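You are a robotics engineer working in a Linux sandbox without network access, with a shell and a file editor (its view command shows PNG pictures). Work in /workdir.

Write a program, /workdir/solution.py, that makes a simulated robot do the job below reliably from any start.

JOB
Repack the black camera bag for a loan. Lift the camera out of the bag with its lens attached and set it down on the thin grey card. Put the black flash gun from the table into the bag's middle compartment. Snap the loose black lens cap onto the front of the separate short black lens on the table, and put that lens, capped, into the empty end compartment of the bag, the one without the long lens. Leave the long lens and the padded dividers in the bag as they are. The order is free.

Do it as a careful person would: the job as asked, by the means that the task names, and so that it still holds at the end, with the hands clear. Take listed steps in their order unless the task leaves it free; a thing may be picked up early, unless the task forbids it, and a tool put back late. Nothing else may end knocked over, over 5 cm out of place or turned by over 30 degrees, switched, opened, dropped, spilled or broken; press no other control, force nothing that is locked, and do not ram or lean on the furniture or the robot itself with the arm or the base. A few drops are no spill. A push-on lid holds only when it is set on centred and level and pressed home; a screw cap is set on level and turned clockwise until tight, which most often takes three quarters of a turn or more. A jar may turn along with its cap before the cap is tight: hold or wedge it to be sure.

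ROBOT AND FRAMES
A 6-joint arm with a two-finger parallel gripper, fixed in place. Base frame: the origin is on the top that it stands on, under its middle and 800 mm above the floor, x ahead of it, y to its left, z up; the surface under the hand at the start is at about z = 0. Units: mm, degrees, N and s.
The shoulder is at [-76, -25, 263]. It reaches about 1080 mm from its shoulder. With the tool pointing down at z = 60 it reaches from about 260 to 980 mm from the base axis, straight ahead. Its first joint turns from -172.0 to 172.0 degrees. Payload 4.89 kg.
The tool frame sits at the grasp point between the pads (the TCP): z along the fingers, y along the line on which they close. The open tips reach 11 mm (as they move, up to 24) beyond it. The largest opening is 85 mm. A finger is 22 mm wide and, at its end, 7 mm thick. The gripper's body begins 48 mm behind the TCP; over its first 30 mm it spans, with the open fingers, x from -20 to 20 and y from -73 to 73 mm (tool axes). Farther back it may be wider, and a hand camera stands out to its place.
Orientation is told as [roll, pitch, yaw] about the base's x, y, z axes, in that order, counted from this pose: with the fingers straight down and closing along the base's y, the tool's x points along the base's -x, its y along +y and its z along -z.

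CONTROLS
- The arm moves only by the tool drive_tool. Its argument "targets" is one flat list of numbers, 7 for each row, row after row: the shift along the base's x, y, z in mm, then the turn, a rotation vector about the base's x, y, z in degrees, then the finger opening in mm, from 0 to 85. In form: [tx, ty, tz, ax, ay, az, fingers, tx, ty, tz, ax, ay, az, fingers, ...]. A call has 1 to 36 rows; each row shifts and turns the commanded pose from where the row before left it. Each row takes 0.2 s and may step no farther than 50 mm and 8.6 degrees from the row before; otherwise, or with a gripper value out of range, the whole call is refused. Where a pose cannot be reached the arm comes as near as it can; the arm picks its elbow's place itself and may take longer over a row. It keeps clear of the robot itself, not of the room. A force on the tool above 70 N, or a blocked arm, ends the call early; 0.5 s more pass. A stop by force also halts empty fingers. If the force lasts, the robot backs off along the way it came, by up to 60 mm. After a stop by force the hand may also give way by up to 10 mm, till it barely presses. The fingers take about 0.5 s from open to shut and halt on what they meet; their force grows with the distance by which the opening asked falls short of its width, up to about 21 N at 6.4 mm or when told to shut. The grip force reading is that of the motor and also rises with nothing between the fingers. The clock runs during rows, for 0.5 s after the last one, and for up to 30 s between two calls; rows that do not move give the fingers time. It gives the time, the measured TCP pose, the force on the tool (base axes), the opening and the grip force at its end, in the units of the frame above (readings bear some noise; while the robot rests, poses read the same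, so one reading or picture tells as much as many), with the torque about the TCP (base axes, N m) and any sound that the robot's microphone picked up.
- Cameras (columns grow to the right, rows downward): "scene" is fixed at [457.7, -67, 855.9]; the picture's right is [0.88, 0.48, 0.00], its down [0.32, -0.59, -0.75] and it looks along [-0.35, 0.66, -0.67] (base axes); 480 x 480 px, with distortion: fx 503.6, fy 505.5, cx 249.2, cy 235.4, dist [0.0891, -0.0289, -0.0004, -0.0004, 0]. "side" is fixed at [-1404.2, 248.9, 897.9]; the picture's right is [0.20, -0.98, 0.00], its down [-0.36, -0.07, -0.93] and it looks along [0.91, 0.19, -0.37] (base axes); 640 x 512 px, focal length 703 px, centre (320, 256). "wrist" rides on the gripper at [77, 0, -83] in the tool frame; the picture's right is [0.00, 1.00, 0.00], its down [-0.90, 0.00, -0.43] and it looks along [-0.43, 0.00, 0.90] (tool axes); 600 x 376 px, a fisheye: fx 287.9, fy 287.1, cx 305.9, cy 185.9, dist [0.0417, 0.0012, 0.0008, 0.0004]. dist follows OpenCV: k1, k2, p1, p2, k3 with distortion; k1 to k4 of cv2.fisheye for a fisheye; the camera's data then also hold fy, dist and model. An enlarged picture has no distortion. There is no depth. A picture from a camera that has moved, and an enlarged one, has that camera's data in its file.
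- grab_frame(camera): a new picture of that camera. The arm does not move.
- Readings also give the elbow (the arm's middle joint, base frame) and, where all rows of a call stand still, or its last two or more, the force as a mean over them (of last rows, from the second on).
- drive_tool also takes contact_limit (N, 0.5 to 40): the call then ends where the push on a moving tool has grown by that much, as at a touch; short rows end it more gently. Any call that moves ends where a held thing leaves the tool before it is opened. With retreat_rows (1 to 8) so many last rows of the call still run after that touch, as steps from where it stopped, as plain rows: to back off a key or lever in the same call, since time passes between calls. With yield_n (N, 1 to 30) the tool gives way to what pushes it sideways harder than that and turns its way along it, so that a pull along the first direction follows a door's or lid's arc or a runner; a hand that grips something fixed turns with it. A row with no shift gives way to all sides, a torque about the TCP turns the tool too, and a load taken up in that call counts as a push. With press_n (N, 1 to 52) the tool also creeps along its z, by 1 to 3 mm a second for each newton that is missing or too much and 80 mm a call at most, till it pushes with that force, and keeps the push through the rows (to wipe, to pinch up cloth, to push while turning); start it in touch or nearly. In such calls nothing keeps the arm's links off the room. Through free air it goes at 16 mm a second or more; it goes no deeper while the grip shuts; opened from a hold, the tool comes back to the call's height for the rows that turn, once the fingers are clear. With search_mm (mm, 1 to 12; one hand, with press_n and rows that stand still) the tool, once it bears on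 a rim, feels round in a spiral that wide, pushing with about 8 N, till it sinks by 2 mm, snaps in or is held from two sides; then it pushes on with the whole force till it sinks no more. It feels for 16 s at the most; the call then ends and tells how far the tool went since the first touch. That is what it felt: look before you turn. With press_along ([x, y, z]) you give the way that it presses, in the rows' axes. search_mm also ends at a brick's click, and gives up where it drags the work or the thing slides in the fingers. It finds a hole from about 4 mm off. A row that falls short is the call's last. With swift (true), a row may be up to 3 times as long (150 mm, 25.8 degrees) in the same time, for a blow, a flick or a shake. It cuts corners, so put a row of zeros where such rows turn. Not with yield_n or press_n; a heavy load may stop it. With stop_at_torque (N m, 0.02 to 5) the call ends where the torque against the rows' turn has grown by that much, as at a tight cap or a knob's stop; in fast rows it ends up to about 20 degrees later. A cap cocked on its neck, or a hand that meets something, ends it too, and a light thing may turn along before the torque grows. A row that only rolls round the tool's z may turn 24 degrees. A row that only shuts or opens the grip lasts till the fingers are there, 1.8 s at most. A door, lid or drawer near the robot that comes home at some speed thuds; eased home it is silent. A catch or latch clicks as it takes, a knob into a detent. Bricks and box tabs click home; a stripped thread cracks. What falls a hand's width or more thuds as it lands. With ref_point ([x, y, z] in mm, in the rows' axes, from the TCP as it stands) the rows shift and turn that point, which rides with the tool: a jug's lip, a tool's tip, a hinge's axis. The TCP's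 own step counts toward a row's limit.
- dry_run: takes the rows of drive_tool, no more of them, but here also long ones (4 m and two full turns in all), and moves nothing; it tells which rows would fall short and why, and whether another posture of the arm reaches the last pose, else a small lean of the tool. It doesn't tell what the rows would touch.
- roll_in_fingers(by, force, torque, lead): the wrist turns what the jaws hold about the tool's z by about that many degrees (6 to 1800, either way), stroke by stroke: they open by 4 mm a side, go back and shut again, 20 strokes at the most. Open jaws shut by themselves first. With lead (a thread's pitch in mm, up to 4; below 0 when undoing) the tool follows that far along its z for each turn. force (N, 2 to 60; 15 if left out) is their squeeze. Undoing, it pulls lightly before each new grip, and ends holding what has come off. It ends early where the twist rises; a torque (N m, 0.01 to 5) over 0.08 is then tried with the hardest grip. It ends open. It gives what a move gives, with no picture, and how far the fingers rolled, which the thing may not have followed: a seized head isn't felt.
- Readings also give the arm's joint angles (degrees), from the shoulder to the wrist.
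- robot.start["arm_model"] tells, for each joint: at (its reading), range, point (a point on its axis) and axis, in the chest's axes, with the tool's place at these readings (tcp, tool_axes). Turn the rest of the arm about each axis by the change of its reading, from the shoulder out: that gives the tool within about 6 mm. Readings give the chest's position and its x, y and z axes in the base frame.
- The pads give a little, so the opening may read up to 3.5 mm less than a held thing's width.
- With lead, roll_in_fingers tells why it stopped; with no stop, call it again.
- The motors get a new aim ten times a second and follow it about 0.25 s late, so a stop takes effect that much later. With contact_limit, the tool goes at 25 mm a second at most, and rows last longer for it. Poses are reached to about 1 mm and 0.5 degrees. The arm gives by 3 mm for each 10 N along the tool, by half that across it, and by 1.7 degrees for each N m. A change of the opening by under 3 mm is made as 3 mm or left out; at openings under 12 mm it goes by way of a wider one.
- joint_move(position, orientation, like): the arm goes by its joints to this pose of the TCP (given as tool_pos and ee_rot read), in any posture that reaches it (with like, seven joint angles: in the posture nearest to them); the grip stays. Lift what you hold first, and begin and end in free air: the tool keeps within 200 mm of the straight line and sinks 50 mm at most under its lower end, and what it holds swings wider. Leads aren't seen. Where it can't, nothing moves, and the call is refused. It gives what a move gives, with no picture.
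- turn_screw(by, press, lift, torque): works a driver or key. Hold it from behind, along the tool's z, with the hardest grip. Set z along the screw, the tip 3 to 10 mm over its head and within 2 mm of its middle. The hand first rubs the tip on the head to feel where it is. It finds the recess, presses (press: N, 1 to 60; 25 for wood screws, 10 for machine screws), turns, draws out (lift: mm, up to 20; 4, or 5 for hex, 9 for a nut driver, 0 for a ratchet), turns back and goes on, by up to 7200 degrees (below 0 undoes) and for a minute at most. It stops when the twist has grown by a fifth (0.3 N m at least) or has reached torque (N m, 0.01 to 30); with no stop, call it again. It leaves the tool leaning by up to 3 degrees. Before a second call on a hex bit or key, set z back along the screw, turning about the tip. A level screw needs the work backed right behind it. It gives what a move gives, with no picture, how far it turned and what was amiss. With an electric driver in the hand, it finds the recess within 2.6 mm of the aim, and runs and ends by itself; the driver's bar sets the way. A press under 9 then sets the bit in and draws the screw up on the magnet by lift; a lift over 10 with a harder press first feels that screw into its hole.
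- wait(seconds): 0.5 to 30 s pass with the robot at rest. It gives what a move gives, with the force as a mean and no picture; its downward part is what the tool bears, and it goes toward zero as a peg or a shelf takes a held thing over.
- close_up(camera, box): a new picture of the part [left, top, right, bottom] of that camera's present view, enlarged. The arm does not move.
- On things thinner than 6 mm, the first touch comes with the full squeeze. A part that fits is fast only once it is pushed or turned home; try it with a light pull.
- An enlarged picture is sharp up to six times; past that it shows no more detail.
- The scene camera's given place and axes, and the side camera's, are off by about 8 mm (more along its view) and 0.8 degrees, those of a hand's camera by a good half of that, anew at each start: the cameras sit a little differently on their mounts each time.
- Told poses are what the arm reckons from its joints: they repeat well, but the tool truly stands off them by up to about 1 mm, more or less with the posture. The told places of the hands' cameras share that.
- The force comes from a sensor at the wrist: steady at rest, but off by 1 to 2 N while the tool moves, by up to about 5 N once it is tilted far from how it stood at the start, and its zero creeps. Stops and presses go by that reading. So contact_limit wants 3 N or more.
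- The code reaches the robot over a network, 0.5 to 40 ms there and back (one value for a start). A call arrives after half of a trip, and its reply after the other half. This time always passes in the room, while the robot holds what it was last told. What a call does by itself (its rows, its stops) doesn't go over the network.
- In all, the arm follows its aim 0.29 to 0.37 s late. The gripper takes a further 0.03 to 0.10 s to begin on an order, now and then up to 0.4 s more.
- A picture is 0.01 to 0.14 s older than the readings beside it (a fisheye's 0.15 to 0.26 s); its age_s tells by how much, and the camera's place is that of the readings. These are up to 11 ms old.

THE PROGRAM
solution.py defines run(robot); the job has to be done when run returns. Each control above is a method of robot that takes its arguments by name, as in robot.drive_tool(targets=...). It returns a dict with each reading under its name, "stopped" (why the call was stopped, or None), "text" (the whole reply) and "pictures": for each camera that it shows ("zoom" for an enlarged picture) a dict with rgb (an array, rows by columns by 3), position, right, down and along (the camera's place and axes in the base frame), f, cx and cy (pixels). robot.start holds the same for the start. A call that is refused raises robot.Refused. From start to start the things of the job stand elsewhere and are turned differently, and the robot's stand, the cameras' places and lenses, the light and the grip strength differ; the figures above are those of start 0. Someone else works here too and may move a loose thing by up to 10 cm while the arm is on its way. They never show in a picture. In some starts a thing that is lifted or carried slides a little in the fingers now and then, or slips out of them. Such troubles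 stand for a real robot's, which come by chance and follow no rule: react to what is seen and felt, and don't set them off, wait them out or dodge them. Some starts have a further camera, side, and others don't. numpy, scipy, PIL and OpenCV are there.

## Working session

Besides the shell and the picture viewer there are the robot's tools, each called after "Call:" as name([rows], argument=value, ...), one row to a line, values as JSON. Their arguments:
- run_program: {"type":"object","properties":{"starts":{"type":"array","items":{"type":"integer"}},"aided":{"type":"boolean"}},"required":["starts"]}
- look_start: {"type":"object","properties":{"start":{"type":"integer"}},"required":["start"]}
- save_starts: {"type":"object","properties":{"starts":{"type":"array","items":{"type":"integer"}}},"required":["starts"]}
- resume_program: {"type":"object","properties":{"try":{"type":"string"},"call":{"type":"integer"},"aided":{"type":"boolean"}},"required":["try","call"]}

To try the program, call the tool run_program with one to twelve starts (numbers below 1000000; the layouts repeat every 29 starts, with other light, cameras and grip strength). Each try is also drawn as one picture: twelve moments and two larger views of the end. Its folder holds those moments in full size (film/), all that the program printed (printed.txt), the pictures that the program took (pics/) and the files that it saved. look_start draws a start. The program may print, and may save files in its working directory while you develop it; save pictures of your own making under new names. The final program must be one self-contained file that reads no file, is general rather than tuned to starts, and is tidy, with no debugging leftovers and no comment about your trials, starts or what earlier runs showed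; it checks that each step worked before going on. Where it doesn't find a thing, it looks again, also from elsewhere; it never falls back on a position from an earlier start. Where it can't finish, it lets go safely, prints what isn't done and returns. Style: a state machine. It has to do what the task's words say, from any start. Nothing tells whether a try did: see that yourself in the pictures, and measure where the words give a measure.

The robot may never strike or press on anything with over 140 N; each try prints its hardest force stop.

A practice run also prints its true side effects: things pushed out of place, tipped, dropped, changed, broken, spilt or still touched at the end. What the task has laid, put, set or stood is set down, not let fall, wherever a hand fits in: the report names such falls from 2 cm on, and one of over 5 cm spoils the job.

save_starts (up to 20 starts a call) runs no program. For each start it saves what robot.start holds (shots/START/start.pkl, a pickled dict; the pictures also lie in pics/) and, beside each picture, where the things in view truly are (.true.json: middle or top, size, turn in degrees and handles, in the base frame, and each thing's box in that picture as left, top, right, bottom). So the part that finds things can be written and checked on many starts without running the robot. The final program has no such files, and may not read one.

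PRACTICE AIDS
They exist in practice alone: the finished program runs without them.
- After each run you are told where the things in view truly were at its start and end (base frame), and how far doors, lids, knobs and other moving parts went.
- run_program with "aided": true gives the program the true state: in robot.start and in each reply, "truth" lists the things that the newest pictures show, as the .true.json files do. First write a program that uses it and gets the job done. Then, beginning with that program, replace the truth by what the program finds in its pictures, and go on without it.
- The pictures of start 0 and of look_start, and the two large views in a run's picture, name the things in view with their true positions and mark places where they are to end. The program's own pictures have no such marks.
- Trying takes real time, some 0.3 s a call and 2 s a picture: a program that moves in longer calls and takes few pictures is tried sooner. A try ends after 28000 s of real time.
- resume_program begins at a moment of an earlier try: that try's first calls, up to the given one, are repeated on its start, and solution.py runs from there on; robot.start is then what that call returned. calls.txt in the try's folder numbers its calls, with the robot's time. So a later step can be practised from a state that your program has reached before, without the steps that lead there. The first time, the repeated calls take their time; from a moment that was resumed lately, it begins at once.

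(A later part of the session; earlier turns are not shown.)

```bash
cd /workdir && sed -n 420,900p dev/main.py
```

```text
    def flat(self, points):
        """Points as a camera without distortion would show them."""
        q = self.local(points)
        return (300 * q[:, :2] / np.maximum(q[:, 2:], 1)).astype(np.float32)

    def project(self, points):
        picture, q = self.picture, self.local(points)
        if picture.get('model') == 'fisheye':
            radius = np.hypot(q[..., 0], q[..., 1]) + 1e-9
            angle = np.arctan2(radius, q[..., 2])
            scale = angle * np.polyval([*picture['dist'][3::-1], 1], angle ** 2) / radius
        else:
            scale = 1 / np.maximum(q[..., 2], 1)
        focal = picture['f'], picture.get('fy', picture['f'])
        return q[..., :2] * scale[..., None] * focal + (picture['cx'], picture['cy'])

    def sample(self, pixels):
        """The brightness at these pixels, and whether the hand leaves them free."""
        maps = pixels[..., 0].astype(np.float32), pixels[..., 1].astype(np.float32)
        return cv2.remap(self.tone, *maps, cv2.INTER_LINEAR), cv2.remap(self.free, *maps, cv2.INTER_NEAREST) > 0

    def plan(self, z, half, cell, yaw=0):
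        """The picture laid onto a level grid under the camera."""
        steps = np.arange(-half, half + cell / 2, cell)
        grid = placed(level_grid(steps, steps, z), np.array([*self.origin[:2], 0, yaw]))
        return (grid, *self.sample(self.project(grid)))


def outline(view, shape, place):
    """Points of the shape that lie on its silhouette, with their pixels and outward normals."""
    hulls = []
    for part in shape.parts:
        flat = view.flat(placed(part, place))
        order = cv2.convexHull(flat, returnPoints=False)[:, 0]
        hulls.append((part[order], flat[order]))
    points, ahead = [], []
    for corners, hull in hulls:
        ring = np.vstack([corners, corners[:1]])
        run = np.r_[0, np.cumsum(np.linalg.norm(np.diff(ring, axis=0), axis=1))]
        at = np.arange(1.0, run[-1] - 1, 3.0)
        here, there = (np.column_stack([np.interp(s, run, axis) for axis in ring.T]) for s in (at, at + 0.3))
        bare = [all(other is hull or cv2.pointPolygonTest(other, spot, False) < 0 for _, other in hulls)
                for spot in view.flat(placed(here, place)).tolist()]
        points.append(here[bare])
        ahead.append(there[bare])
    points = np.vstack(points)
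    pixels = view.project(placed(points, place))
    along = view.project(placed(np.vstack(ahead), place)) - pixels
    return points, pixels, along[:, ::-1] * (1, -1) / (np.linalg.norm(along, axis=1, keepdims=True) + 1e-9)


def find_edges(view, shape, place, span):
    """Steps from the thing's tone to a lighter one, within span pixels of its expected silhouette.

    Returns the shape's points that have one, the steps' pixels and normals, the share of the silhouette
    that is in view, and the share of that which lies right on a step. Where the thing borders on
    something dark, its silhouette counts as hidden.
    """
    points, pixels, normals = outline(view, shape, place)
    steps = np.arange(-span - 3, span + 3.25, 0.5)
    tone, free = view.sample(pixels[:, None] + steps[:, None] * normals[:, None])
    inner, outer = np.minimum(tone[:, :-12], tone[:, 2:-10]), np.minimum(tone[:, 10:-2], tone[:, 12:])
    likely = (inner > SHADE * shape.tones[0]) & (inner < shape.tones[1] + 0.1) & (outer > np.maximum(0.3, 1.2 * inner))
    rise = (tone[:, 8:-4] - tone[:, 4:-8]) * (likely & free[:, :-12] & free[:, 12:])
    best = np.argmax(rise * (1 - 0.3 * np.abs(steps[6:-6]) / span), axis=1)
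    rows, near = np.arange(len(points))[:, None], best[:, None] + np.arange(2, 11)
    slope = np.maximum(tone[rows, near + 1] ** 2 - tone[rows, near - 1] ** 2, 0) ** 2
    offset = (slope * steps[near]).sum(1) / (slope.sum(1) + 1e-9)
    found = rise.max(1) > 0.06
    visible = free[:, span * 2:-span * 2].all(1) & (found | (tone[:, -1] > max(0.3, 1.5 * shape.tones[0])))
    slack = max(1.3, shape.slack * view.picture['f'] / np.linalg.norm(view.local(place[:3])))
    support = np.sum(found & visible & (np.abs(offset) < slack)) / max(visible.sum(), 1)
    return points[found], (pixels + offset[:, None] * normals)[found], normals[found], visible.mean(), support


Fit = namedtuple('Fit', 'shape place visible support')


def fit(view, shape, place):
    """Slide, raise and turn the shape until its silhouette lies on the picture's edges."""
    place = np.array(place, float)
    level, leeway = place[2], 12 + 0.02 * np.linalg.norm(view.local(place[:3]))
    nudges = np.eye(4 if len(shape.yaws) > 1 else 3, 4)
    for span, stiffness in ((10, 100), (10, 100), (6, 0.02), (4, 0.02), (3, 0.02), (3, 0.02)):
        points, pixels, normals, visible, _ = find_edges(view, shape, place, span)
        if len(points) < 10 or abs(place[2] - level) > leeway:
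            return Fit(shape, place, visible, 0.0)
        error, *nudged = (((view.project(placed(points, place + nudge)) - pixels) * normals).sum(1)
                          for nudge in (0, *nudges))
        slopes = (np.array(nudged) - error).T
        spring = stiffness * nudges[:, 2]
        change = np.zeros(len(nudges))
        for _ in range(4):
            weighted = slopes.T / (1 + ((error + slopes @ change) / (0.3 * span)) ** 2)
            change = -np.linalg.solve(weighted @ slopes + np.diag(spring + 0.02),
                                      weighted @ error + spring * (place[2] - level))
        place += change @ nudges
    return Fit(shape, place, *find_edges(view, shape, place, 3)[3:])


def fit_capped_lens(view, place):
    """The best fit of the lens with the cap lying on it, and how far the cap juts out along the fit's yaw."""
    fits = [(fit(view, CAPPED_LENS, place), 0)]
    for overhang in (3, 6, 9, 12, 15, 18, 22) if fits[0][0].support < 0.8 else ():
        shape = replace(LENS, parts=[*LENS.parts, CAP.parts[0] + (overhang, 0, LENS_HEIGHT)], yaws=range(0, 360, 45))
        fits += [(fit(view, shape, (*place[:3], yaw)), overhang) for yaw in shape.yaws]
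    return max(fits, key=lambda pair: pair[0].support)


def blobs(view, shape):
    """Middles of the patches on the white table that have about the shape's tone and size."""
    cell = 4
    grid, tone, free = view.plan(shape.top / 2, 800, cell)
    labels, count = ndimage.label(ndimage.binary_opening(free & (tone > 0.7), iterations=2))
    if not count:
        return []
    sizes = np.bincount(labels.ravel())[1:]
    white = np.isin(labels, 1 + np.flatnonzero(sizes > 0.15 * sizes.max())).astype(np.uint8)
    table = cv2.fillConvexPoly(np.zeros_like(white), cv2.convexHull(cv2.findNonZero(white)), 1) > 0
    patches = table & free & (tone > shape.tones[0]) & (tone < shape.tones[1])
    depth = cell * ndimage.distance_transform_edt(ndimage.binary_closing(patches, iterations=2))
    smooth = ndimage.gaussian_filter(depth, 1.5)
    peaks = (smooth == ndimage.maximum_filter(smooth, 9)) & (depth > shape.girth[0]) & (depth < shape.girth[1])
    return [point for point in grid[peaks] if 250 < apart(point, BASE_AXIS) < 1120]


def has_tone(view, shape, place):
    """Whether the inside of the silhouette is mostly as dark as the thing."""
    _, pixels, _ = outline(view, shape, place)
    middle = pixels.mean(0)
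    tone, free = view.sample(middle + (pixels - middle) * np.array([0.3, 0.55, 0.8])[:, None, None])
    return free.any() and np.mean(((tone > SHADE * shape.tones[0]) & (tone < shape.tones[1] + 0.07))[free]) > 0.65


def likeness(found):
    return found.visible * found.support


def detect(view, shapes, spots):
    """The best fit of one of a thing's shapes at one of these spots, or None."""
    fits = [fit(view, shape, (x, y, 0, yaw)) for x, y, _ in spots for shape in shapes for yaw in shape.yaws]
    return max((f for f in fits if likeness(f) > 0.66 and has_tone(view, f.shape, f.place)), key=likeness, default=None)


def match_bag(view):
    """The bag's place at which its plan is most like the picture, and a score for that (up to 1)."""
    best = -1.0, None
    for yaw in range(0, 360, 6):
        grid, tone, free = view.plan(DIVIDER_TOP, 520, PLAN_CELL, yaw)
        tone = np.where(free, np.minimum(tone, 1), 0.3).astype(np.float32)
        scores = cv2.matchTemplate(tone, BAG_PLAN, cv2.TM_CCOEFF_NORMED)
        i, j = np.unravel_index(np.argmax(scores), scores.shape)
        if scores[i, j] > best[0]:
            best = scores[i, j], np.r_[grid[i + BAG_PLAN.shape[0] // 2, j + BAG_PLAN.shape[1] // 2, :2], yaw]
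    xs, ys = ((np.arange(3 * n) - (3 * n - 1) / 2) * PLAN_CELL / 3 for n in BAG_PLAN.shape)
    cells = level_grid(xs, ys, DIVIDER_TOP)

    def unlikeness(guess):
        tone, free = (cv2.resize(layer.astype(np.float32), BAG_PLAN.shape[::-1], interpolation=cv2.INTER_AREA)
                      for layer in view.sample(view.project(placed(cells, np.insert(guess, 2, 0)))))
        seen = free > 0.99
        return -np.corrcoef(tone[seen], BAG_PLAN[seen])[0, 1] if seen.mean() > 0.4 else 0.0

    simplex = best[1] + np.vstack([np.zeros(3), 3 * np.eye(3)])
    result = minimize(unlikeness, best[1], method='Nelder-Mead',
                      options={'initial_simplex': simplex, 'xatol': 0.1, 'fatol': 1e-3})
    return np.insert(result.x, 2, 0), -result.fun


def camera_in_bag(view, bag):
    """The place of the camera's orange dot in the bag's frame, with the yaw of the seams beside it, or None."""
    grid = level_grid(np.arange(-75, 50, 0.4), np.arange(-50, 42, 0.4), CAMERA_DOT[2])
    pixels = view.project(placed(grid, bag)).astype(np.float32)
    rgb = cv2.GaussianBlur(cv2.remap(np.float32(view.picture['rgb']), pixels, None, cv2.INTER_LINEAR), (0, 0), 1)
    warmth = (rgb[..., 0] - rgb[..., 2]) / (rgb.sum(2) + 60)
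    warmth -= np.median(warmth)
    if warmth.max() < 0.15:
        return None
    labels, _ = ndimage.label(warmth > max(0.12, 0.6 * warmth.max()))
    dot = grid[labels == labels.flat[np.argmax(warmth)]].mean(0)
    along_x, along_y = np.gradient(rgb.mean(2))
    slopes = (along_x + 1j * along_y)[np.linalg.norm(grid - dot - CAMERA_GRIP[:3], axis=2) < 22]
    return np.r_[dot, np.angle(np.sum(slopes ** 4 / (np.abs(slopes) ** 2 + 1e-6)), deg=True) / 4]


def shows_detail(view, place, patch):
    """Whether a level patch in a thing's frame shows edges or lettering rather than a plain surface."""
    xs, ys, z = patch
    tone, _ = view.sample(view.project(placed(level_grid(np.arange(*xs, 0.5), np.arange(*ys, 0.5), z), place)))
    detail = cv2.GaussianBlur(tone, (0, 0), 1.5) - cv2.GaussianBlur(tone, (0, 0), 5)
    return np.percentile(np.abs(detail), 97) > 0.14 * np.median(tone)


class Eyes:
    """Keeps track of the things on the table and of the wrist camera's mounting error."""

    def __init__(self, robot, arm):
        self.robot, self.arm = robot, arm
        self.mount = np.zeros(6)
        self.sought = {shape.name: [shape] for shape in (LENS, CAP, CARD, FLASH)}
        self.bag = None
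        self.shapes = {}
        self.places = {}
        self.last_known = {}
        self.first_seen = {}
        self.sightings = {}
        self.pairs = []
        self.last = None

    def enlarge(self, view, point, half):
        height, width = view.tone.shape
        u, v = np.clip(view.project(point), half, (width - half, height - half)).astype(int).tolist()
        reply = self.robot.close_up(camera='wrist', box=[u - half, v - half, u + half, v + half])
        return View(reply['pictures']['zoom'], self.mount, self.arm)

    def look(self, *wanted):
        """Take a picture and note the things in it. A wanted one is forgotten if it isn't seen."""
        view = self.last = View(self.robot.grab_frame(camera='wrist')['pictures']['wrist'], self.mount, self.arm)
        for name, shapes in self.sought.items():
            if self.arm.load and self.arm.load.name == name:
                continue
            found = self.follow(view, name, *((0.15, 0.6) if name in wanted else (0.8, 0.75)))
            if not found or (len(shapes) > 1 and name in wanted and found.support < 0.85):
                anew = detect(view, shapes, [spot for spot in blobs(view, shapes[0]) if self.is_vacant(spot, name)])
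                found = max(filter(None, (found, anew)), key=likeness, default=None)
            if found:
                self.note(view, found)
            elif name in wanted:
                self.places.pop(name, None)
        return view

    def follow(self, view, name, visible, support):
        """The fit of a thing at its known place if that is good enough, else None."""
        if name not in self.places:
            return None
        found = fit(view, self.shapes[name], self.places[name])
        good = found.visible > visible and found.support > support and has_tone(view, found.shape, found.place)
        return found if good else None

    def is_vacant(self, spot, name):
        """Whether neither the bag nor a thing other than the named one stands at a spot."""
        return (self.bag is None or BAG.distances(self.bag, spot) > -10) and all(
            apart(spot, place) > 35 for other, place in self.places.items() if other not in (name, CAP.name, CARD.name))

    def note(self, view, found):
        name, height = found.shape.name, 0.7 * found.shape.top
        ray = view.local(found.place[:3] + (0, 0, height))
        if found.support > 0.8 and found.visible > 0.3 and len(self.sought[name]) == 1:
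            earlier = self.sightings.setdefault(name, [])
            self.pairs += [(other, (view, ray), height) for other in earlier[-4:]]
            earlier.append((view, ray))
            self.calibrate()
        self.expect(found.shape, np.array([*view.at_height(ray, height)[:2], 0, found.place[3]]))

    def expect(self, shape, place):
        self.shapes[shape.name] = shape
        self.places[shape.name] = self.last_known[shape.name] = place
        self.first_seen.setdefault(shape.name, place)

    def forget(self, name):
        self.places.pop(name, None)
        self.sightings.pop(name, None)

    def calibrate(self):
        """Find the mounting error at which sightings of one thing agree; a thing that was moved is an outlier."""
        def gaps(mount):
            return np.array([(a.at_height(ray_a, z, mount) - b.at_height(ray_b, z, mount))[:2]
                             / (0.1 + 0.001 * (np.linalg.norm(ray_a) + np.linalg.norm(ray_b)))
                             for (a, ray_a), (b, ray_b), z in self.pairs]).reshape(-1, 2)

        start = gaps(np.zeros(6))
        slopes = np.stack([gaps(nudge) - start for nudge in np.eye(6)], -1)
        prior = np.diag(1 / np.array([5, 5, 6, 0.4, 0.4, 0.4]) ** 2)
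        mount = np.zeros(6)
        for scale in (20, 10, 5, 3, 2, 2):
            weights = 1 / (1 + np.sum((start + slopes @ mount) ** 2, 1) / scale ** 2) ** 2
            weighted = slopes * weights[:, None, None]
            mount = -np.linalg.solve(np.einsum('nki,nkj->ij', weighted, slopes) + prior,
                                     np.einsum('nki,nk->i', weighted, start))
        self.mount[:] = mount


# ---------------------------------------------------------------- the job

class State(Enum):
    NEXT_PART = auto()
    SURVEY = auto()
    FIND_CAP = auto()
    PICK_CAP = auto()
    FLIP_CAP = auto()
    SEAT_CAP = auto()
    CHECK_CAP = auto()
    CENTRE_CAP = auto()
    PRESS_CAP = auto()
    FIND_LENS = auto()
    STAND_LENS = auto()
    PICK_LENS = auto()
    STOW_LENS = auto()
    FIND_CAMERA = auto()
    RIGHT_CAMERA = auto()
    LIFT_CAMERA = auto()
    PICK_CAMERA = auto()
    SET_CAMERA = auto()
    CHECK_CAMERA = auto()
    FIND_FLASH = auto()
    TURN_FLASH = auto()
    PICK_FLASH = auto()
    STOW_FLASH = auto()
    FINISH = auto()


# A part of the job: its first state, and the parts that have to be done before it.
Part = namedtuple('Part', 'words first needs')
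FINDING = Part('finding the bag', State.SURVEY, ())
CAPPING = Part('snapping the cap onto the short lens', State.FIND_CAP, (FINDING,))
UNPACKING = Part('setting the camera on the grey card', State.FIND_CAMERA, (FINDING,))
PARTS = [FINDING, CAPPING,
         Part('putting the capped lens into the end compartment', State.FIND_LENS, (CAPPING,)),
         UNPACKING,
         Part('putting the flash gun into the middle compartment', State.FIND_FLASH, (UNPACKING,))]
TRIES = 9

# Options for working at a thing; the last entry of each is its own cost.
ANY_YAW = [(yaw, 0) for yaw in range(-330, 331, 15)]
EITHER_WAY = [(0, 0), (180, 0)]
FLASH_LEANS = [(33, 0), (28, 30), (23, 60)]


class Job:
    def __init__(self, robot):
        self.robot = robot
        self.arm = Arm(robot)
        self.eyes = Eyes(robot, self.arm)
        self.part = None
        self.done = set()
        self.setbacks = dict.fromkeys(PARTS, 0)
        self.way_up = []  # how the hand gets clear from where it is
        self.way_back = []  # how it takes its load back
        self.cap_top = None
        self.overhang = 0
        self.camera_dot = None
        self.camera_righted = False
        self.camera_hold = None  # the camera's shape, the hand's turn from it and lean, its foot in the tool frame

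    @property
    def bag(self):
        return self.eyes.bag

    # -- getting about

    def in_bag(self, *poses):
        """Poses of the bag's frame in the base frame."""
        return [unwound([*placed(pose[:3], self.bag), pose[3] + self.bag[3], pose[4]]) for pose in poses]

    def room(self, pose, names=()):
        """How far the hand and its load stay from the bag and from the named things at a pose."""
        balls = HAND_BALLS
        if self.arm.load:
            balls = np.vstack([balls, np.pad(self.arm.load.points, ((0, 0), (0, 1)))])
        balls = np.column_stack([balls[:, :3] @ hand_axes(pose[3], pose[4]).T + pose[:3], balls[:, 3]])
        balls = np.vstack([balls, posture(pose).balls])
        things = [(BAG, self.bag), *((self.eyes.shapes[name], self.eyes.places[name]) for name in names)]
        return min(np.min(shape.distances(place, balls[:, :3]) - balls[:, 3]) for shape, place in things)

    def rising(self):
        """What is left of the way up that the present step has laid out."""
        above = [pose for pose in self.way_up if pose[2] > self.arm.pose[2] + 3]
        self.way_up = []
        return above

    def withdraw(self):
        above = self.rising()
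        if above:
            self.arm.move(*above, pace=20)

    def travel(self, goal):
        """Up, across and down, no higher than the things on the way call for."""
        load = self.arm.load
        above = self.rising()
        start = above[-1] if above else self.arm.pose
        way = np.array([start, *line(start, round_base(start, goal)[1:], 24)])
        ceiling = max(OVER_BAG, start[2], goal[2])
        tallest = max([LENS_HEIGHT, *(self.eyes.shapes[name].top for name in self.eyes.places)])
        way[:, 2] = tallest + 35 + (load.points[:, 2].max() if load else 24)
        if self.bag is None:
            way[:, 2] = ceiling
        elif apart(start, goal) > 40 or abs(start[3] - goal[3]) > 10:
            margin = min([30, *(room - 3 for room in map(self.room, (start, goal)) if room > 12)])
            for pose in way:
                while pose[2] < ceiling and self.room(pose) < margin:
                    pose[2] = min(ceiling, pose[2] + 10)
        way[[0, -1], 2] = np.maximum(way[[0, -1], 2], (start[2], goal[2]))
        way[:, 2] = arch(way[:, 2])
        bends = np.abs(np.diff(way, 2, axis=0)).max(1) > 1e-6
        self.arm.move(*above, *way[np.r_[way[0, 2] > start[2], bends, way[-1, 2] > goal[2]]], goal)

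    def look_down(self, point, turn, lean=10):
        """Bring the wrist camera to a point, with the hand turned so far from the arm's heading."""
        self.travel(into_reach(hand_pose(point, bearing(point) + turn, lean, WRIST_CAMERA)))

    def look_over(self, place, *wanted):
        """A picture from well above a place, with the hand turned as it is."""
        self.travel(into_reach(unwound(hand_pose(over(place, 450), self.arm.pose[3], 15, WRIST_CAMERA))))
        self.eyes.look(*wanted)

    # -- finding things

    def sweep(self, heading):
        """Pictures from high over the table, first at this bearing and then farther and farther from it."""
        for offset, radius, turn in ((0, 660, -90), (-25, 660, -90), (25, 660, -90), (0, 520, 90), (-12, 800, -150),
                                     (-55, 640, -90), (55, 640, -90), (-90, 640, -90), (90, 640, -90)):
            angle = np.clip(heading + offset, -145, 160)
            self.look_down((*(BASE_AXIS + radius * spin(angle)[:2, 0]), 600), turn)
            yield self.eyes.look()

    def glance(self, name):
        """Look for a thing where it last was, unless its place is known. True if it is on the table."""
        if name not in self.eyes.places and name in self.eyes.last_known:
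            self.look_over(self.eyes.last_known[name])
        return name in self.eyes.places

    def search(self, name):
        """Look for a thing from high up and from several sides. True once it is seen."""
        if name in self.eyes.places or any(name in self.eyes.places for _ in self.sweep(bearing(self.bag) + 8)):
            return True
        self.setbacks[self.part] += TRIES // 2
        return False

    def locate(self, name):
        """The shape in which a thing rests on the table, and its place."""
        if name not in self.eyes.places and self.arm.load:
            raise Setback(f'the {name} has to be looked for with an empty hand')
        if not (self.glance(name) or self.search(name)):
            raise Setback(f'the {name} is nowhere to be seen')
        return self.eyes.shapes[name], self.eyes.places[name]

    def best(self, name, place, stations, options, least_room=-15):
        """Of the options for working at a thing, the one with the most room and the least turning, or None.

        stations(place, option) gives the poses to look from and to work at.
        """
        others = [other for other in self.eyes.places if other not in (name, CARD.name)]
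        merits = {}
        for option in options:
            poses = stations(place, option)
            if all(map(reachable, poses)):
                room = min(self.room(pose, others) for pose in poses)
                if room > least_room:
                    merits[option] = min(room, 35) - 0.03 * abs(poses[0][3] - self.arm.pose[3]) - option[-1]
        return max(merits, key=merits.get, default=None)

    def choose(self, name, *terms, **demands):
        option = self.best(name, *terms, **demands)
        if option is None:
            raise Setback(f'the hand has no room to work at the {name}')
        return option

    def approach(self, name, stations, options, **demands):
        """Go to look at a thing from close by. Returns the option that was chosen."""
        pitch = self.locate(name)[0].pitch
        for _ in range(4):
            shape, guess = self.locate(name)
            if shape.pitch % 180 != pitch % 180:
                break
            option = self.choose(name, guess, stations, options, **demands)
            self.travel(stations(guess, option)[0])
            self.eyes.look(name)
            place = self.eyes.places.get(name)
            if (place is not None and self.eyes.shapes[name] is shape and apart(place, guess) < 12
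                    and abs(nearest_turn(2 * (place[3] - guess[3]), 0)) < 20):
                return option
        raise Setback(f'the {name} was not as it had been seen')

    def confirm(self, name):
        """A last look at a thing that the hand is about to touch."""
        before = self.eyes.places[name]
        self.eyes.look(name)
        place = self.eyes.places.get(name)
        if place is None or apart(place, before) > 6:
            raise Setback(f'the {name} is no longer under the hand')
```

```bash
cd /workdir && sed -n 900,1411p dev/main.py
```

```text
            raise Setback(f'the {name} is no longer under the hand')
        return place

    def measure_bag(self, lead):
        """Look into the bag from its viewpoint. Returns that view, or None if no bag is there."""
        for _ in range(4):
            point = placed(BAG_VIEWPOINT, lead)
            self.look_down(point, -145, 25)
            view = self.eyes.look()
            lead, score = match_bag(view)
            if score < 0.55:
                return None
            if apart(placed(BAG_VIEWPOINT, lead), point) < 8:
                self.eyes.bag = lead
                return view if score > 0.7 else None
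        return None

    def find_bag(self, heading):
        view = None if self.bag is None else self.measure_bag(self.bag)
        if view is not None:
            return view
        for high in self.sweep(heading):
            lead, score = match_bag(high)
            view = self.measure_bag(lead) if score > 0.52 else None
            if view is not None:
                return view
        raise Setback('the bag is nowhere to be seen')

    def look_into_bag(self):
        return self.find_bag(bearing(self.bag))

    def is_stowed(self, name, compartment):
        """True if a thing left the hand over the bag, isn't seen outside it, and its compartment is now filled."""
        view = self.look_into_bag()
        left = self.eyes.last_known.get(name)
        if name in self.eyes.places or left is None or BAG.distances(self.bag, over(left, 1)) > 30:
            return False
        middle = placed((*np.mean(compartment[:2], axis=1), compartment[2]), self.bag)
        return shows_detail(self.eyes.enlarge(view, middle, 100), self.bag, compartment)

    # -- handling things

    def take(self, load, grip, way_up):
        """Lower the open fingers round a thing, grip it and lift it a little."""
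        self.way_up = way_up
        if self.arm.feel(grip, force=5) and self.arm.tcp[2] > grip[2] + 5:
            raise Setback(f'the fingers met something beside the {load.name}')
        self.arm.grip(load)
        self.eyes.forget(load.name)
        self.eyes.sought[load.name] = RESTING[load.name]
        self.way_back = [*way_up[::-1], raised(grip, -10)]
        width = self.arm.gap
        self.arm.move(raised(grip, 30), pace=10)
        if abs(self.arm.gap - width) > 3:
            raise Setback(f'the {load.name} slid in the fingers')

    def fetch(self, load, opening, stations, options, **demands):
        """Pick a thing up from the table. Returns the option that was chosen.

        The stations are the poses to look from, to look again from and to grip at.
        """
        option = self.approach(load.name, stations, options, **demands)
        look, near, _ = stations(self.eyes.places[load.name], option)
        self.arm.fingers(opening)
        self.way_up = [near, look]
        self.arm.move(near)
        grip = stations(self.confirm(load.name), option)[2]
        self.take(load, grip, [raised(grip, 70)])
        return option

    def lower(self, rest, opening, force=4, play=15):
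        """Lower the load until it bears, within so much of the expected height, and let it go."""
        self.arm.move(raised(rest, play))
        if not self.arm.feel(raised(rest, -15), force=force, pace=3):
            raise Setback(f'the {self.arm.load.name} did not meet the table')
        self.dev('down', self.arm.tcp - rest[:3])
        self.eyes.last_known[self.arm.load.name] = over(rest, 0)
        self.arm.fingers(opening)
        self.withdraw()

    def set_aside(self, stations, opening):
        """Set the load down where it was or where a small thing once stood, whichever leaves the hand most room.

        The stations are a pose high over a place, one nearer to it, the one at rest and any that will be needed later.
        """
        name = self.arm.load.name
        here = self.eyes.last_known[name]
        spots = [here, *(place for other, place in self.eyes.first_seen.items() if other in (CAP.name, LENS.name, name))]
        options = [(*spot[:2], 0, yaw, apart(spot, here) / 30) for spot in spots for yaw, _ in ANY_YAW]
        option = self.choose(name, None, lambda _, place: stations(np.array(place[:4])), options, least_room=0)
        high, near, rest, *_ = stations(np.array(option[:4]))
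        self.travel(high)
        self.way_up = [near, high]
        self.arm.move(near)
        self.lower(rest, opening)

    def feel_table(self, grip, opening):
        """Lower the open fingers to the table. Returns the grip at the height at which they clear it as they shut."""
        if not self.arm.feel(raised(grip, 2), raised(grip, -12), force=3, pace=2):
            raise Setback('the fingers did not find the table')
        growth = (tip_length(opening) - tip_length(self.arm.gap)) * math.cos(math.radians(grip[4]))
        return raised(grip, self.arm.tcp[2] + growth + 1.2 - grip[2])

    def touch_cap(self):
        """Bring the shut fingers down on the cap where it lies on the lens."""
        self.way_up = [raised(self.cap_top, 38)]
        self.arm.fingers(SHUT)
        self.arm.move(raised(self.cap_top, 12))
        if not self.arm.feel(raised(self.cap_top, -4), force=3, pace=2):
            raise Setback('the lens cap is not on the lens')
        self.eyes.last_known[CAP.name] = self.cap_top

    def let_go(self):
        """Set a held thing down where it came from, and get the hand clear."""
        if self.arm.load:
            if apart(self.arm.pose, self.way_back[-1]) > 15:
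                self.withdraw()
                self.travel(self.way_back[0])
            self.way_up = self.way_back[::-1]
            self.arm.feel(*(pose for pose in self.way_back if pose[2] < self.arm.pose[2]), force=5)
        if self.arm.opening == SHUT and self.arm.gap > 5:
            self.arm.fingers(min(OPEN, self.arm.gap + 10))
        self.withdraw()
        self.arm.fingers(OPEN)

    # -- the states

    def next_part(self):
        for part in PARTS:
            if part not in self.done and self.setbacks[part] < TRIES and self.done.issuperset(part.needs):
                self.part = part
                return part.first
        return State.FINISH

    def part_done(self, *names):
        """The named things needn't be looked for any more."""
        for name in names:
            del self.eyes.sought[name]
        self.done.add(self.part)
        return State.NEXT_PART

    def survey(self):
        scene = self.robot.start['pictures']['scene']
        origin, along = np.array(scene['position']), np.array(scene['along'])
        self.find_bag(bearing(origin - along * origin[2] / along[2]) - 15)
        small = [name for name in (CAP.name, LENS.name) if self.search(name)]
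        if small:
            middle = np.mean([self.eyes.places[name] for name in small], axis=0)
            for turn in (-110, 70):
                self.look_down(over(middle, 440), turn)
                self.eyes.look()
        return self.part_done()

    def find_cap(self):
        """A cap that isn't on the table may lie on the lens."""
        if self.glance(CAP.name):
            return State.PICK_CAP
        left = self.eyes.last_known.get(CAP.name)
        at_lens = left is not None and apart(left, self.locate(LENS.name)[1]) < 60
        return State.PICK_CAP if not at_lens and self.search(CAP.name) else State.CHECK_CAP

    def pick_cap(self):
        def stations(place, option):
            return (hand_pose(over(place, 205), option[0], 0, WRIST_CAMERA - (10, 0, 0)),
                    hand_pose(over(place, 1), option[0], 0, (0, 0, tip_length(CAP_WIDTH))))

        self.eyes.shapes[LENS.name] = LENS
        self.arm.fingers(72)
        option = self.approach(CAP.name, stations, ANY_YAW)
        if not shows_detail(self.eyes.last, self.eyes.places[CAP.name], CAP_LABEL):
            return State.FLIP_CAP
        grip = stations(self.eyes.places[CAP.name], option)[1]
        self.way_up = [raised(grip, 100)]
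        self.arm.move(raised(grip, 100), raised(grip, 85))
        if self.arm.feel(raised(grip, 5), force=5):
            raise Setback('the fingers met something beside the lens cap')
        self.arm.rest()
        grip = stations(self.confirm(CAP.name), option)[1]
        self.take(HELD_CAP, self.feel_table(grip, CAP_WIDTH), self.way_up)
        return State.SEAT_CAP

    def flip_cap(self):
        """Take the cap with the hand leaning far one way, and stand it on its rim leaning the other way."""
        def leaning(place, yaw, z, lean):
            pose = hand_pose(over(place, z), yaw, lean, (-10, 0, tip_length(CAP_WIDTH) - 1.5))
            return hand_pose(over(place, 160), yaw, 0), raised(pose, 90), pose

        def stations(place, option):
            return leaning(place, option[0], 2.5, 60)

        self.setbacks[self.part] += 1
        option = self.approach(CAP.name, stations, ANY_YAW, least_room=0)
        upright, above, grip = stations(self.eyes.places[CAP.name], option)
        self.way_up = [above, upright]
        self.arm.move(above)
        if self.arm.feel(raised(grip, 6), force=5):
            raise Setback('the fingers met something beside the lens cap')
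        self.arm.rest()
        grip = stations(self.confirm(CAP.name), option)[2]
        self.take(HELD_CAP, self.feel_table(grip, CAP_WIDTH), self.way_up)
        self.set_aside(lambda place: leaning(place, place[3], 30, -47), 76)
        return State.NEXT_PART

    def seat_cap(self):
        def stations(place, option):
            return (hand_pose(over(place, LENS_HEIGHT + 150), option[0], 0, WRIST_CAMERA - (10, 0, 0)),
                    hand_pose(over(place, LENS_HEIGHT + CAP_HANG), option[0], 0))

        option = self.approach(LENS.name, stations, ANY_YAW)
        tcp, tool = self.arm.tcp, self.arm.tool
        cap = fit(self.eyes.last, CAP, [*(tcp + tool @ (0, 0, CAP_HANG)), 0])
        offset = (cap.place[:3] - tcp) @ tool
        self.dev('in hand', offset, cap[3:])
        if cap.support < 0.5 or abs(offset[2] - CAP_HANG) > 5:
            raise Setback('the lens cap is askew in the fingers')
        seat = hand_pose(over(self.eyes.places[LENS.name], LENS_HEIGHT), option[0], 0, offset)
        self.way_up = [raised(seat, 45)]
        self.arm.move(raised(seat, 25), raised(seat, 7))
        if not self.arm.feel(raised(seat, -5), force=3, pace=1.5):
            raise Setback('the lens cap did not meet the lens')
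        self.arm.fingers(76)
        self.withdraw()
        return State.CHECK_CAP

    def check_cap(self):
        """Look at the lens from close above: the cap may lie on it truly, jut out over it, or have fallen off."""
        def stations(place, option):
            top = hand_pose(over(place, LENS_HEIGHT + CAP_HEIGHT), option[0], 0, (0, 0, tip_length(SHUT)))
            return raised(top, 38), top

        self.eyes.last_known.pop(CAP.name, None)
        guess = self.locate(LENS.name)[1]
        self.eyes.shapes[LENS.name] = CAPPED_LENS
        option = self.choose(LENS.name, guess, stations, ANY_YAW)
        self.travel(stations(guess, option)[0])
        view = self.eyes.look()
        lens, self.overhang = fit_capped_lens(view, guess)
        self.dev('overhang', self.overhang, (lens.support,))
        if CAP.name in self.eyes.places or lens.support < 0.6:
            raise Setback('the lens cap is not seen on the lens')
        self.eyes.note(view, lens._replace(shape=CAPPED_LENS))
        self.cap_top = stations(self.eyes.places[LENS.name], option)[1]
        self.touch_cap()
        return State.CENTRE_CAP if self.overhang > 3 else State.PRESS_CAP

    def centre_cap(self):
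        """The cap is as wide as the barrel: closing the fingers on both, two ways, lines them up."""
        def stations(place, option):
            top = np.array([*self.cap_top[:3], option[0], 0])
            return raised(top, 38), raised(top, -22)

        self.withdraw()
        self.arm.fingers(OPEN)
        lens = self.eyes.last_known[LENS.name]
        aside = np.r_[np.clip(self.overhang - 7, 0, 10) * spin(lens[3])[:, 0], 0, 0]
        self.overhang = 0
        for turn, shift in ((90, aside), (0, 0)):
            options = [(nearest_turn(lens[3], 0) + turn + 180 * half, 0) for half in range(-3, 3)]
            above, beside = stations(lens, self.choose(LENS.name, lens, stations, options))
            self.way_up = [above]
            self.arm.move(above + shift, raised(beside, 25) + shift)
            if self.arm.feel(beside + shift, beside, force=4, pace=3):
                raise Setback('the fingers met something beside the short lens')
            self.arm.fingers(SHUT)
            self.arm.fingers(OPEN)
            self.withdraw()
        self.cap_top[3] = above[3]
        self.touch_cap()
        return State.PRESS_CAP

    def press_cap(self):
        for force in (12, 24, 36, 50):
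            if 'snap' not in self.arm.heard:
                self.arm.press(force)
        self.arm.resync()
        self.withdraw()
        self.arm.fingers(OPEN)
        if 'snap' not in self.arm.heard:
            raise Setback('the lens cap did not snap on')
        self.eyes.forget(CAP.name)
        self.eyes.sought[LENS.name] = [CAPPED_LENS]
        return self.part_done(CAP.name)

    def find_lens(self):
        if self.is_stowed(LENS.name, END_COMPARTMENT):
            return self.part_done(LENS.name)
        return State.STAND_LENS if self.locate(LENS.name)[0].pitch % 180 else State.PICK_LENS

    def stand_lens(self):
        """Take a toppled lens with the hand leaning one way, and set it on end leaning the other way."""
        def leaning(place, yaw, z, lean):
            pose = unwound(hand_pose(over(place, z), yaw, lean, (0, 0, 10)))
            return hand_pose(over(place, 190), pose[3], 0), raised(pose, 70), pose

        def stations(place, option):
            return leaning(place, place[3] + option[0], shape.middle, 5 + option[1] / 2)

        self.setbacks[self.part] += 1
        shape = self.eyes.shapes[LENS.name]
        options = [(90 * side, side * tilt, 25 * (tilt < 0))
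                   for side in (1, -1) for tilt in (shape.pitch, shape.pitch - 180) if abs(tilt) <= 90]
        tilt = self.fetch(HELD_LENS, OPEN, stations, options, least_room=-5)[1]
        self.set_aside(lambda place: leaning(place, place[3], LENS.middle, 5 - tilt / 2), OPEN)
        return State.NEXT_PART

    def pick_lens(self):
        def stations(place, option):
            grip = hand_pose(over(place, 38), option[0], LENS_WAY_IN[-1][4], (0, 0, 19))
            return raised(grip, 113), raised(grip, 60), grip

        self.fetch(HELD_LENS, OPEN, stations, ANY_YAW)
        return State.STOW_LENS

    def stow_lens(self):
        way = self.in_bag(*LENS_WAY_IN)
        self.travel(way[0])
        self.way_up = way[::-1]
        if self.arm.feel(*way[1:], force=14):
            if self.arm.tcp[2] > way[-1][2] + 16:
                raise Setback('the short lens was held up on its way into the bag')
        elif not self.arm.feel(raised(way[-1], -52), force=6, pace=2.5):
            raise Setback('the short lens did not meet the floor of the bag')
        self.dev('lens down', self.arm.tcp - way[-1][:3])
        self.arm.fingers(75)
        self.eyes.last_known[LENS.name] = self.arm.tcp
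        self.arm.move(*(pose for pose in way[:2:-1] if pose[2] > self.arm.pose[2]), pace=6)
        self.withdraw()
        self.arm.fingers(OPEN)
        return State.FIND_LENS

    def camera_is_on_card(self):
        camera, card = self.eyes.places.get(CAMERA.name), self.eyes.places.get(CARD.name)
        if camera is None or card is None:
            return False
        along, across, _ = np.abs((camera - card)[:3] @ spin(card[3]))
        return along < 55 and across < 35

    def find_camera(self):
        """First the card; then the camera, in the bag or else on the table."""
        def stations(place, option):
            return [hand_pose(over(place, 400), option[0], 15, WRIST_CAMERA)]

        self.approach(CARD.name, stations, ANY_YAW)
        if CAMERA.name not in self.eyes.places:
            view = self.eyes.enlarge(self.look_into_bag(), placed(CAMERA_DOT, self.bag), 70)
            self.camera_dot = camera_in_bag(view, self.bag)
            self.dev('dot', self.camera_dot, 'bag', self.bag)
            if self.camera_dot is not None:
                tipped = self.camera_dot[0] > CAMERA_DOT[0] + 12 and not self.camera_righted
                return State.RIGHT_CAMERA if tipped else State.LIFT_CAMERA
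            self.eyes.sought[CAMERA.name] = RESTING[CAMERA.name]
            self.locate(CAMERA.name)
        return State.CHECK_CAMERA if self.camera_is_on_card() else State.PICK_CAMERA

    def at_camera(self, *poses):
        """Poses that are counted from the orange dot of the camera in the bag, in the base frame."""
        return self.in_bag(*((*placed(pose[:3], self.camera_dot), pose[3] + self.camera_dot[3], pose[4]) for pose in poses))

    def right_camera(self):
        """A camera that has tipped onto its lens stands up when its grip is pushed back."""
        before, back = self.at_camera(*CAMERA_PUSH)
        self.arm.fingers(SHUT)
        self.way_up = [backed_off(before, 170)]
        self.arm.move(backed_off(before, 170), backed_off(before, 55))
        if self.arm.feel(before, force=4):
            raise Setback('the fingers met something beside the camera')
        self.arm.feel(back, force=5, pace=3)
        self.arm.move(before, pace=4)
        self.withdraw()
        self.arm.fingers(OPEN)
        self.camera_righted = True
        return State.FIND_CAMERA

    def lift_camera(self):
        grip, = self.at_camera(CAMERA_GRIP)
        clear, *way = self.in_bag((-40, self.camera_dot[1] + CAMERA_GRIP[1], 265, self.camera_dot[3] - 90, 0),
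                                  *CAMERA_WAY_OUT)
        self.camera_righted = False
        self.camera_hold = RESTING[CAMERA.name][0], 0, 0, (0, 15, 121)
        self.arm.fingers(77)
        self.way_up = [clear, *way]
        self.arm.move(raised(grip, 135), raised(grip, 40))
        self.take(HELD_CAMERA, grip, [raised(grip, 60), clear, *way])
        self.arm.move(raised(grip, 60), clear, pace=20)
        return State.SET_CAMERA

    def pick_camera(self):
        """Take the camera from the table by its lens, with the hand leaning away from its body."""
        def stations(place, option):
            shape = self.eyes.shapes[CAMERA.name]
            barrel = placed(Rotation.from_euler('x', -shape.pitch, degrees=True).apply((0, 40, 0)), place)
            lean = max(shape.pitch + 8, 0) * (1 if option[0] else -1)
            grip = unwound(hand_pose(barrel + (0, 0, shape.middle), place[3] - 90 + option[0], lean, (0, 0, 10)))
            return hand_pose(over(place, 270), grip[3], 0), backed_off(grip, 75), grip

        option = self.fetch(HELD_BARREL, OPEN, stations, EITHER_WAY)
        place = self.eyes.last_known[CAMERA.name]
        grip = stations(place, option)[2]
        self.camera_hold = (self.eyes.shapes[CAMERA.name], grip[3] - place[3], grip[4],
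                            (place[:3] - grip[:3]) @ hand_axes(*grip[3:]))
        return State.SET_CAMERA

    def set_camera(self):
        def stations(place, option):
            yaw = nearest_turn(place[3] + option[0] + turn, bearing(place) - 10)
            rest = hand_pose(over(place, 2), yaw, lean, foot)
            return raised(rest, play + 8), rest

        shape, turn, lean, foot = self.camera_hold
        options = [(side + skew, abs(skew) / 4) for side in (90, 270) for skew in range(-75, 91, 15)]
        if self.arm.load is HELD_CAMERA:
            play = 22
            option = self.approach(CARD.name, stations, options)
        else:
            play = 90
            option = self.choose(CARD.name, self.eyes.last_known[CARD.name], stations, options)
            self.travel(stations(self.eyes.last_known[CARD.name], option)[0])
        card = self.eyes.last_known[CARD.name]
        rest = stations(card, option)[1]
        self.way_up = [backed_off(rest, 120)]
        self.lower(rest, OPEN, 6, play)
        self.eyes.expect(shape, np.array([*card[:3], rest[3] - turn]))
        return State.CHECK_CAMERA

    def check_camera(self):
        self.look_over(self.eyes.places[CAMERA.name], CAMERA.name, CARD.name)
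        self.dev('camera', self.eyes.places.get(CAMERA.name), self.eyes.places.get(CARD.name))
        if not self.camera_is_on_card():
            raise Setback('the camera is not seen on the card')
        return self.part_done(CAMERA.name, CARD.name)

    def flash_stations(self, place, option):
        """The hand leans over the foot of the flash gun, so that its head will hang down."""
        lean = option[0]
        flat = self.eyes.shapes[FLASH.name].pitch
        tips = (-22, 0, 14) if flat else (0.45 * lean - 15, 0, 57.5 - 0.5 * lean)
        grip = unwound(hand_pose(placed(tips, place), place[3] + 180, lean, (0, 0, 19 if flat else 23)))
        return backed_off(grip, 110), backed_off(grip, 45 if flat else 35), grip

    def flash_hold(self):
        """The load, and the opening that goes round it."""
        return (HELD_FLAT_FLASH, 80) if self.eyes.shapes[FLASH.name].pitch else (HELD_FLASH, 62)

    def find_flash(self):
        if self.is_stowed(FLASH.name, MIDDLE_COMPARTMENT):
            return self.part_done(FLASH.name)
        place = self.locate(FLASH.name)[1]
        handy = self.best(FLASH.name, place, self.flash_stations, FLASH_LEANS, least_room=0)
        return State.PICK_FLASH if handy else State.TURN_FLASH

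    def turn_flash(self):
        """Lay the flash gun where and as the hand can take it for the bag."""
        def stations(place, option):
            tips = placed((6, 0, 0.5 * self.eyes.shapes[FLASH.name].top), place)
            grip = unwound(hand_pose(tips, place[3] + option[0], 0, (0, 0, 21)))
            return raised(grip, 130), raised(grip, 55), grip

        self.setbacks[self.part] += 1
        load, opening = self.flash_hold()
        option = self.fetch(load, opening, stations, EITHER_WAY)
        self.set_aside(lambda place: (*stations(place, option), *self.flash_stations(place, FLASH_LEANS[0])), opening)
        return State.NEXT_PART

    def pick_flash(self):
        self.fetch(*self.flash_hold(), self.flash_stations, FLASH_LEANS, least_room=-5)
        return State.STOW_FLASH

    def stow_flash(self):
        way = self.in_bag(*FLASH_WAY_IN)
        self.travel(way[0])
        self.way_up = way[::-1]
        if self.arm.feel(*way[1:], force=10):
            raise Setback('the flash gun was held up on its way into the bag')
        if not self.arm.feel(raised(way[-1], -60), force=4, pace=2.5):
            raise Setback('the flash gun did not meet the floor of the bag')
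        self.dev('flash down', self.arm.tcp - way[-1][:3])
        self.arm.fingers(self.arm.gap + 6)
        self.eyes.last_known[FLASH.name] = self.arm.tcp
        self.way_up = [backed_off(self.arm.pose, 45), *way[1::-1]]
        self.withdraw()
        self.arm.fingers(OPEN)
        return State.FIND_FLASH

    def recover(self, state):
        """Get clear after a setback in a state. Returns the state to go on with."""
        self.setbacks[self.part] += 1
        for _ in range(3):
            try:
                self.arm.resync()
                self.let_go()
                break
            except (Setback, self.robot.Refused) as trouble:
                print(f'While letting go: {trouble}')
        if self.arm.lost:
            self.eyes.last_known.update([self.arm.lost])
            self.arm.lost = None
        return State.CENTRE_CAP if state is State.PRESS_CAP and self.setbacks[CAPPING] < TRIES else State.NEXT_PART

    def run(self):
        state = State.NEXT_PART
        while state is not State.FINISH:
            try:
                state = getattr(self, state.name.lower())()
            except (Setback, self.robot.Refused) as trouble:
                print(f'Setback in {state.name}: {trouble}')
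                state = self.recover(state)
        undone = [part.words for part in PARTS if part not in self.done]
        print('Not done: ' + '; '.join(undone) if undone else 'The bag is repacked.')


def run(robot):
    Job(robot).run()
```

```bash
cd /workdir && cat dev/tail.py dev/dropper.py dev/tg.py dev/tdrop.py dev/ed.py dev/tv.sh; ls runs | tail -30; ls dev
```

```text
import pickle, traceback
class Spy:
    def __init__(s, robot): s.r = robot; s.start = robot.start; s.Refused = robot.Refused; s.log = []; s.job = None; s.calls = []; s.truth = {}
    def __getattr__(s, name):
        def call(**kw):
            r = getattr(s.r, name)(**kw)
            for t in r.get('truth', []): s.truth[t['name']] = t
            f = [fr.name for fr in traceback.extract_stack() if fr.name.upper() in State.__members__ or fr.name == 'recover']
            tag = f[-1] if f else ''
            if r.get('pictures'):
                pic = list(r['pictures'].values())[0]; a = s.job.arm
                s.log.append(dict(tag=f'{len(s.calls)+1} {tag}', pic=pic, pos=a.tcp, rot=a.tool, opening=a.gap, load=a.load and a.load.name, truth=dict(s.truth), mount=s.job.eyes.mount.copy(), places=dict(s.job.eyes.places), bag=s.job.bag))
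                s.calls.append(f'{len(s.calls)+1} {tag} {name}')
            else:
                ex = [l[:110] for l in r['text'].split('\n') if not l.startswith(('time_s','tool_pos','ee_rot','contact_force','torque','opening','grip_force','joint angles','elbow','chest','joints allow'))]
                s.calls.append(f"{len(s.calls)+1} {tag} t={r.get('time_s')} n={len(kw.get('targets', []))//7} { {k: v for k, v in kw.items() if k != 'targets'} } p={r.get('tool_pos')} r={r.get('ee_rot')} F={r.get('contact_force')} w={r.get('opening')} {ex}")
            return r
        return call
def _dev(self, *values): print(*[np.round(v, 1 + isinstance(v, tuple)).tolist() if isinstance(v, (np.ndarray, tuple)) else v for v in values], end='; ')
Job.dev = _dev
def run(robot):
    spy = Spy(robot); job = spy.job = Job(spy)
    try: job.run()
    except Exception: print(traceback.format_exc()[-700:])
    print('heard', job.arm.heard.replace('heard: ', ' '))
    pickle.dump(spy.log, open('log.pkl', 'wb')); open('trace.txt', 'w').write('\n'.join(spy.calls)+'\n')


import random, zlib
class Dropper:
    """Practice only: opens the fingers for a moment part way through a carry."""
    def __init__(s, robot, plan, seed=0):
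        s.r = robot; s.start = robot.start; s.Refused = robot.Refused; s.job = None; s.rows = 0
        rng = random.Random(zlib.crc32(robot.start['pictures']['wrist']['rgb'].tobytes()) + seed)
        s.when = {k: rng.randint(*v) for k, v in plan.items()}
    def __getattr__(s, name): return getattr(s.r, name)
    def drive_tool(s, targets, **kw):
        load = s.job.arm.load
        if not load: s.rows = 0
        if not load or load.name not in s.when: return s.r.drive_tool(targets=targets, **kw)
        rows = np.reshape(targets, (-1, 7)); k = s.when[load.name] - s.rows; s.rows += len(rows)
        if k >= len(rows): return s.r.drive_tool(targets=targets, **kw)
        del s.when[load.name]
        rows = rows[:k + 3].copy(); rows[k:, 6] = min(85, s.job.arm.gap + 8)
        r = s.r.drive_tool(targets=rows.ravel().tolist(), **kw)
        print('DROP', load.name, np.round(r['tool_pos']).tolist(), end=' ')
        r = dict(s.r.drive_tool(targets=[0] * 28)); r['stopped'] = 'slip'
        return r
def run(robot):
    drop = Dropper(robot, PLAN, SEED); spy = Spy(drop); job = drop.job = spy.job = Job(spy)
    try: globals().get('script', Job.run)(job)
    except Exception: print(traceback.format_exc()[-700:])
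    print('heard', job.arm.heard.replace('heard: ', ' '))
    pickle.dump(spy.log, open('log.pkl', 'wb')); open('trace.txt', 'w').write('\n'.join(spy.calls)+'\n')
import sys,pickle,glob; sys.path.insert(0,'/workdir/dev')
from main import *
from types import SimpleNamespace as NS
def view(l,mount=None):
    load={x.name:x for x in (HELD_CAP,HELD_LENS,HELD_FLASH,HELD_CAMERA)}.get(l['load'])
    return View(l['pic'], l['mount'] if mount is None else mount, NS(gap=l['opening'], load=load, tool=l['rot'], tcp=l['pos']))
def inner(v,shape,place):
    _, pixels, _ = outline(v, shape, place)
    middle = pixels.mean(0)
    tone, free = v.sample(middle + (pixels - middle) * np.array([0.3, 0.55, 0.8])[:, None, None])
    return np.percentile(tone[free],[35,65]).round(2).tolist() if free.any() else None
if __name__=='__main__':
    L=pickle.load(open('runs/018_start12/log.pkl','rb'))
    for i,sh in ((4,CAP),(5,CAP),(8,CAP),(11,CAP),(12,LENS),(14,LENS),(18,LENS)):
        l=L[i]; v=view(l); f=fit(v,sh,l['places'][sh.name]); print(i,l['places'][sh.name].round(1),f.place.round(1),round(f.visible,2),round(f.support,2),inner(v,sh,f.place),has_tone(v,sh,f.place),l['mount'].round(1))
    print([ (l['tag'],l['truth'].get('fixed telephoto lens',{}).get('centre')) for l in L[11:19]])
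    for d in sorted(glob.glob('runs/01[58]_*')):
        L=pickle.load(open(d+'/log.pkl','rb')); R={}
        for i,l in enumerate(L[:-1]):
            if l['pic']['rgb'].shape[0]!=376: continue
            v=view(l)
            for sh in (CAP,LENS,FLASH,CARD):
                p=L[i+1]['places'].get(sh.name)
                if p is None: continue
                f=fit(v,sh,p,spans=())
                if f.visible>0.7 and f.support>0.7: R.setdefault(sh.name,[]).append(inner(v,sh,p))
        print(d[5:],{k:(min(x[0] for x in r),max(x[1] for x in r)) for k,r in R.items()})
from tg import *
import time
TRUE={'camera':'reflex camera','short lens':'fixed telephoto lens','flash gun':'flash gun'}
def test(d,i,name):
    L=test.L.setdefault(d,None) or pickle.load(open(d+'/log.pkl','rb')); test.L={d:L}
    l=L[i]; v=view(l); t=l['truth'][TRUE[name]]; t0=time.time(); shapes=RESTING[name]
    spots=[s for s in blobs(v,shapes[0]) if BAG.distances(l['bag'],s)>-10]
    fits=[fit(v,sh,(x,y,0,yaw)) for x,y,_ in spots for sh in shapes for yaw in sh.yaws]
    fits.sort(key=likeness,reverse=True)
    seen=[]; out=[]
    for f in fits:
        k=(shapes.index(f.shape),round(f.place[0]/40),round(f.place[1]/40))
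        if k in seen: continue
        seen.append(k); out.append(f'v{k[0]} e{apart(f.place,t["centre"]):.0f} y{f.place[3]%360:.0f} {f.visible:.2f}*{f.support:.2f}{"" if has_tone(v,f.shape,f.place) else " TONE"}')
        if len(out)==3: break
    print(d[5:],i,name,'z',round(l['pos'][2]),'tilt',t['tilt'],len(spots),'|',' | '.join(out),f'{time.time()-t0:.0f}s')
test.L={}
if __name__=='__main__':
    for s,name,k in ((26,'camera',0),(24,'short lens',1),(28,'short lens',1),(23,'short lens',1),(22,'short lens',1),(26,'flash gun',2),(22,'flash gun',2),(25,'flash gun',2)):
        d=f'runs/026_start{s}'; L=pickle.load(open(d+'/log.pkl','rb')); test.L={d:L}
        idx=[i for i,l in enumerate(L) if l['tag'].split(' ')[1]=='']
        for i in idx[4*k+1:4*k+4]: test(d,i,name)
class Ed:
    def __init__(s,p='/workdir/dev/main.py'): s.p=p; s.s=open(p).read()
    def rep(s,a,b,cnt=1):
        n=s.s.count(a); assert n>=1,('missing',a); assert cnt!=1 or n==1,(n,a)
        s.s=s.s.replace(a,b)
    def between(s,a,b,new):
        i=s.s.index(a); j=s.s.index(b,i); s.s=s.s[:i]+new+s.s[j:]
    def save(s): compile(s.s,s.p,'exec'); open(s.p,'w').write(s.s)
#!/bin/bash
# tv.sh run from to
sed -n "$2,$3p" runs/$1/trace.txt | sed -E "s/'mean force: \[[^]]*\]',? ?//; s/the force on the tool changed by as much as was asked; the commanded pose now lies on[^']*/touch/; s/ \{\}//; s/ \[\]$//; s/'contact_limit'/cl/" | cut -c1-${4:-200}
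018_start6
018_start8
018_start9
019_start3
020_start12
021_start12
022_start12
022_start15
022_start16
022_start17
022_start18
022_start19
022_start20
022_start3
023_start18
024_start18
025_start11
025_start12
025_start15
025_start17
025_start19
025_start3
026_start21
026_start22
026_start23
026_start24
026_start25
026_start26
026_start27
026_start28
bagplan.npy
cloud.npy
cloud2.npy
cloud3.npy
d1.py
d2.py
dropper.py
e1.py
e2.py
e3.py
e4.py
e5.py
e6.py
e7.py
e8.py
ed.py
geo.py
last_solution.py
lib.py
lib2.py
main.py
main_v1.py
main_v2.py
main_v3.py
ml.py
mont.py
mounts.pkl
p1.py
p2.py
plan.txt
replay.py
resume_tail.py
s_data.py
s_deep.py
s_flip.py
s_ring.py
t1.py
t2.py
t3.py
t4.py
t5.py
t6.py
t7.py
t8.py
t9.py
tail.py
tb.py
tc.py
tcam.py
tcam2.py
tcard.py
tdrop.py
tf.py
tg.py
th.py
to.py
tp.py
tr.py
trest.py
ts.py
tv.sh
tz.py
views.pkl
```

```bash
cd /workdir && cat dev/main.py dev/tail.py > solution.py && python3 -c "import solution" && echo ok
```

```text
ok
```

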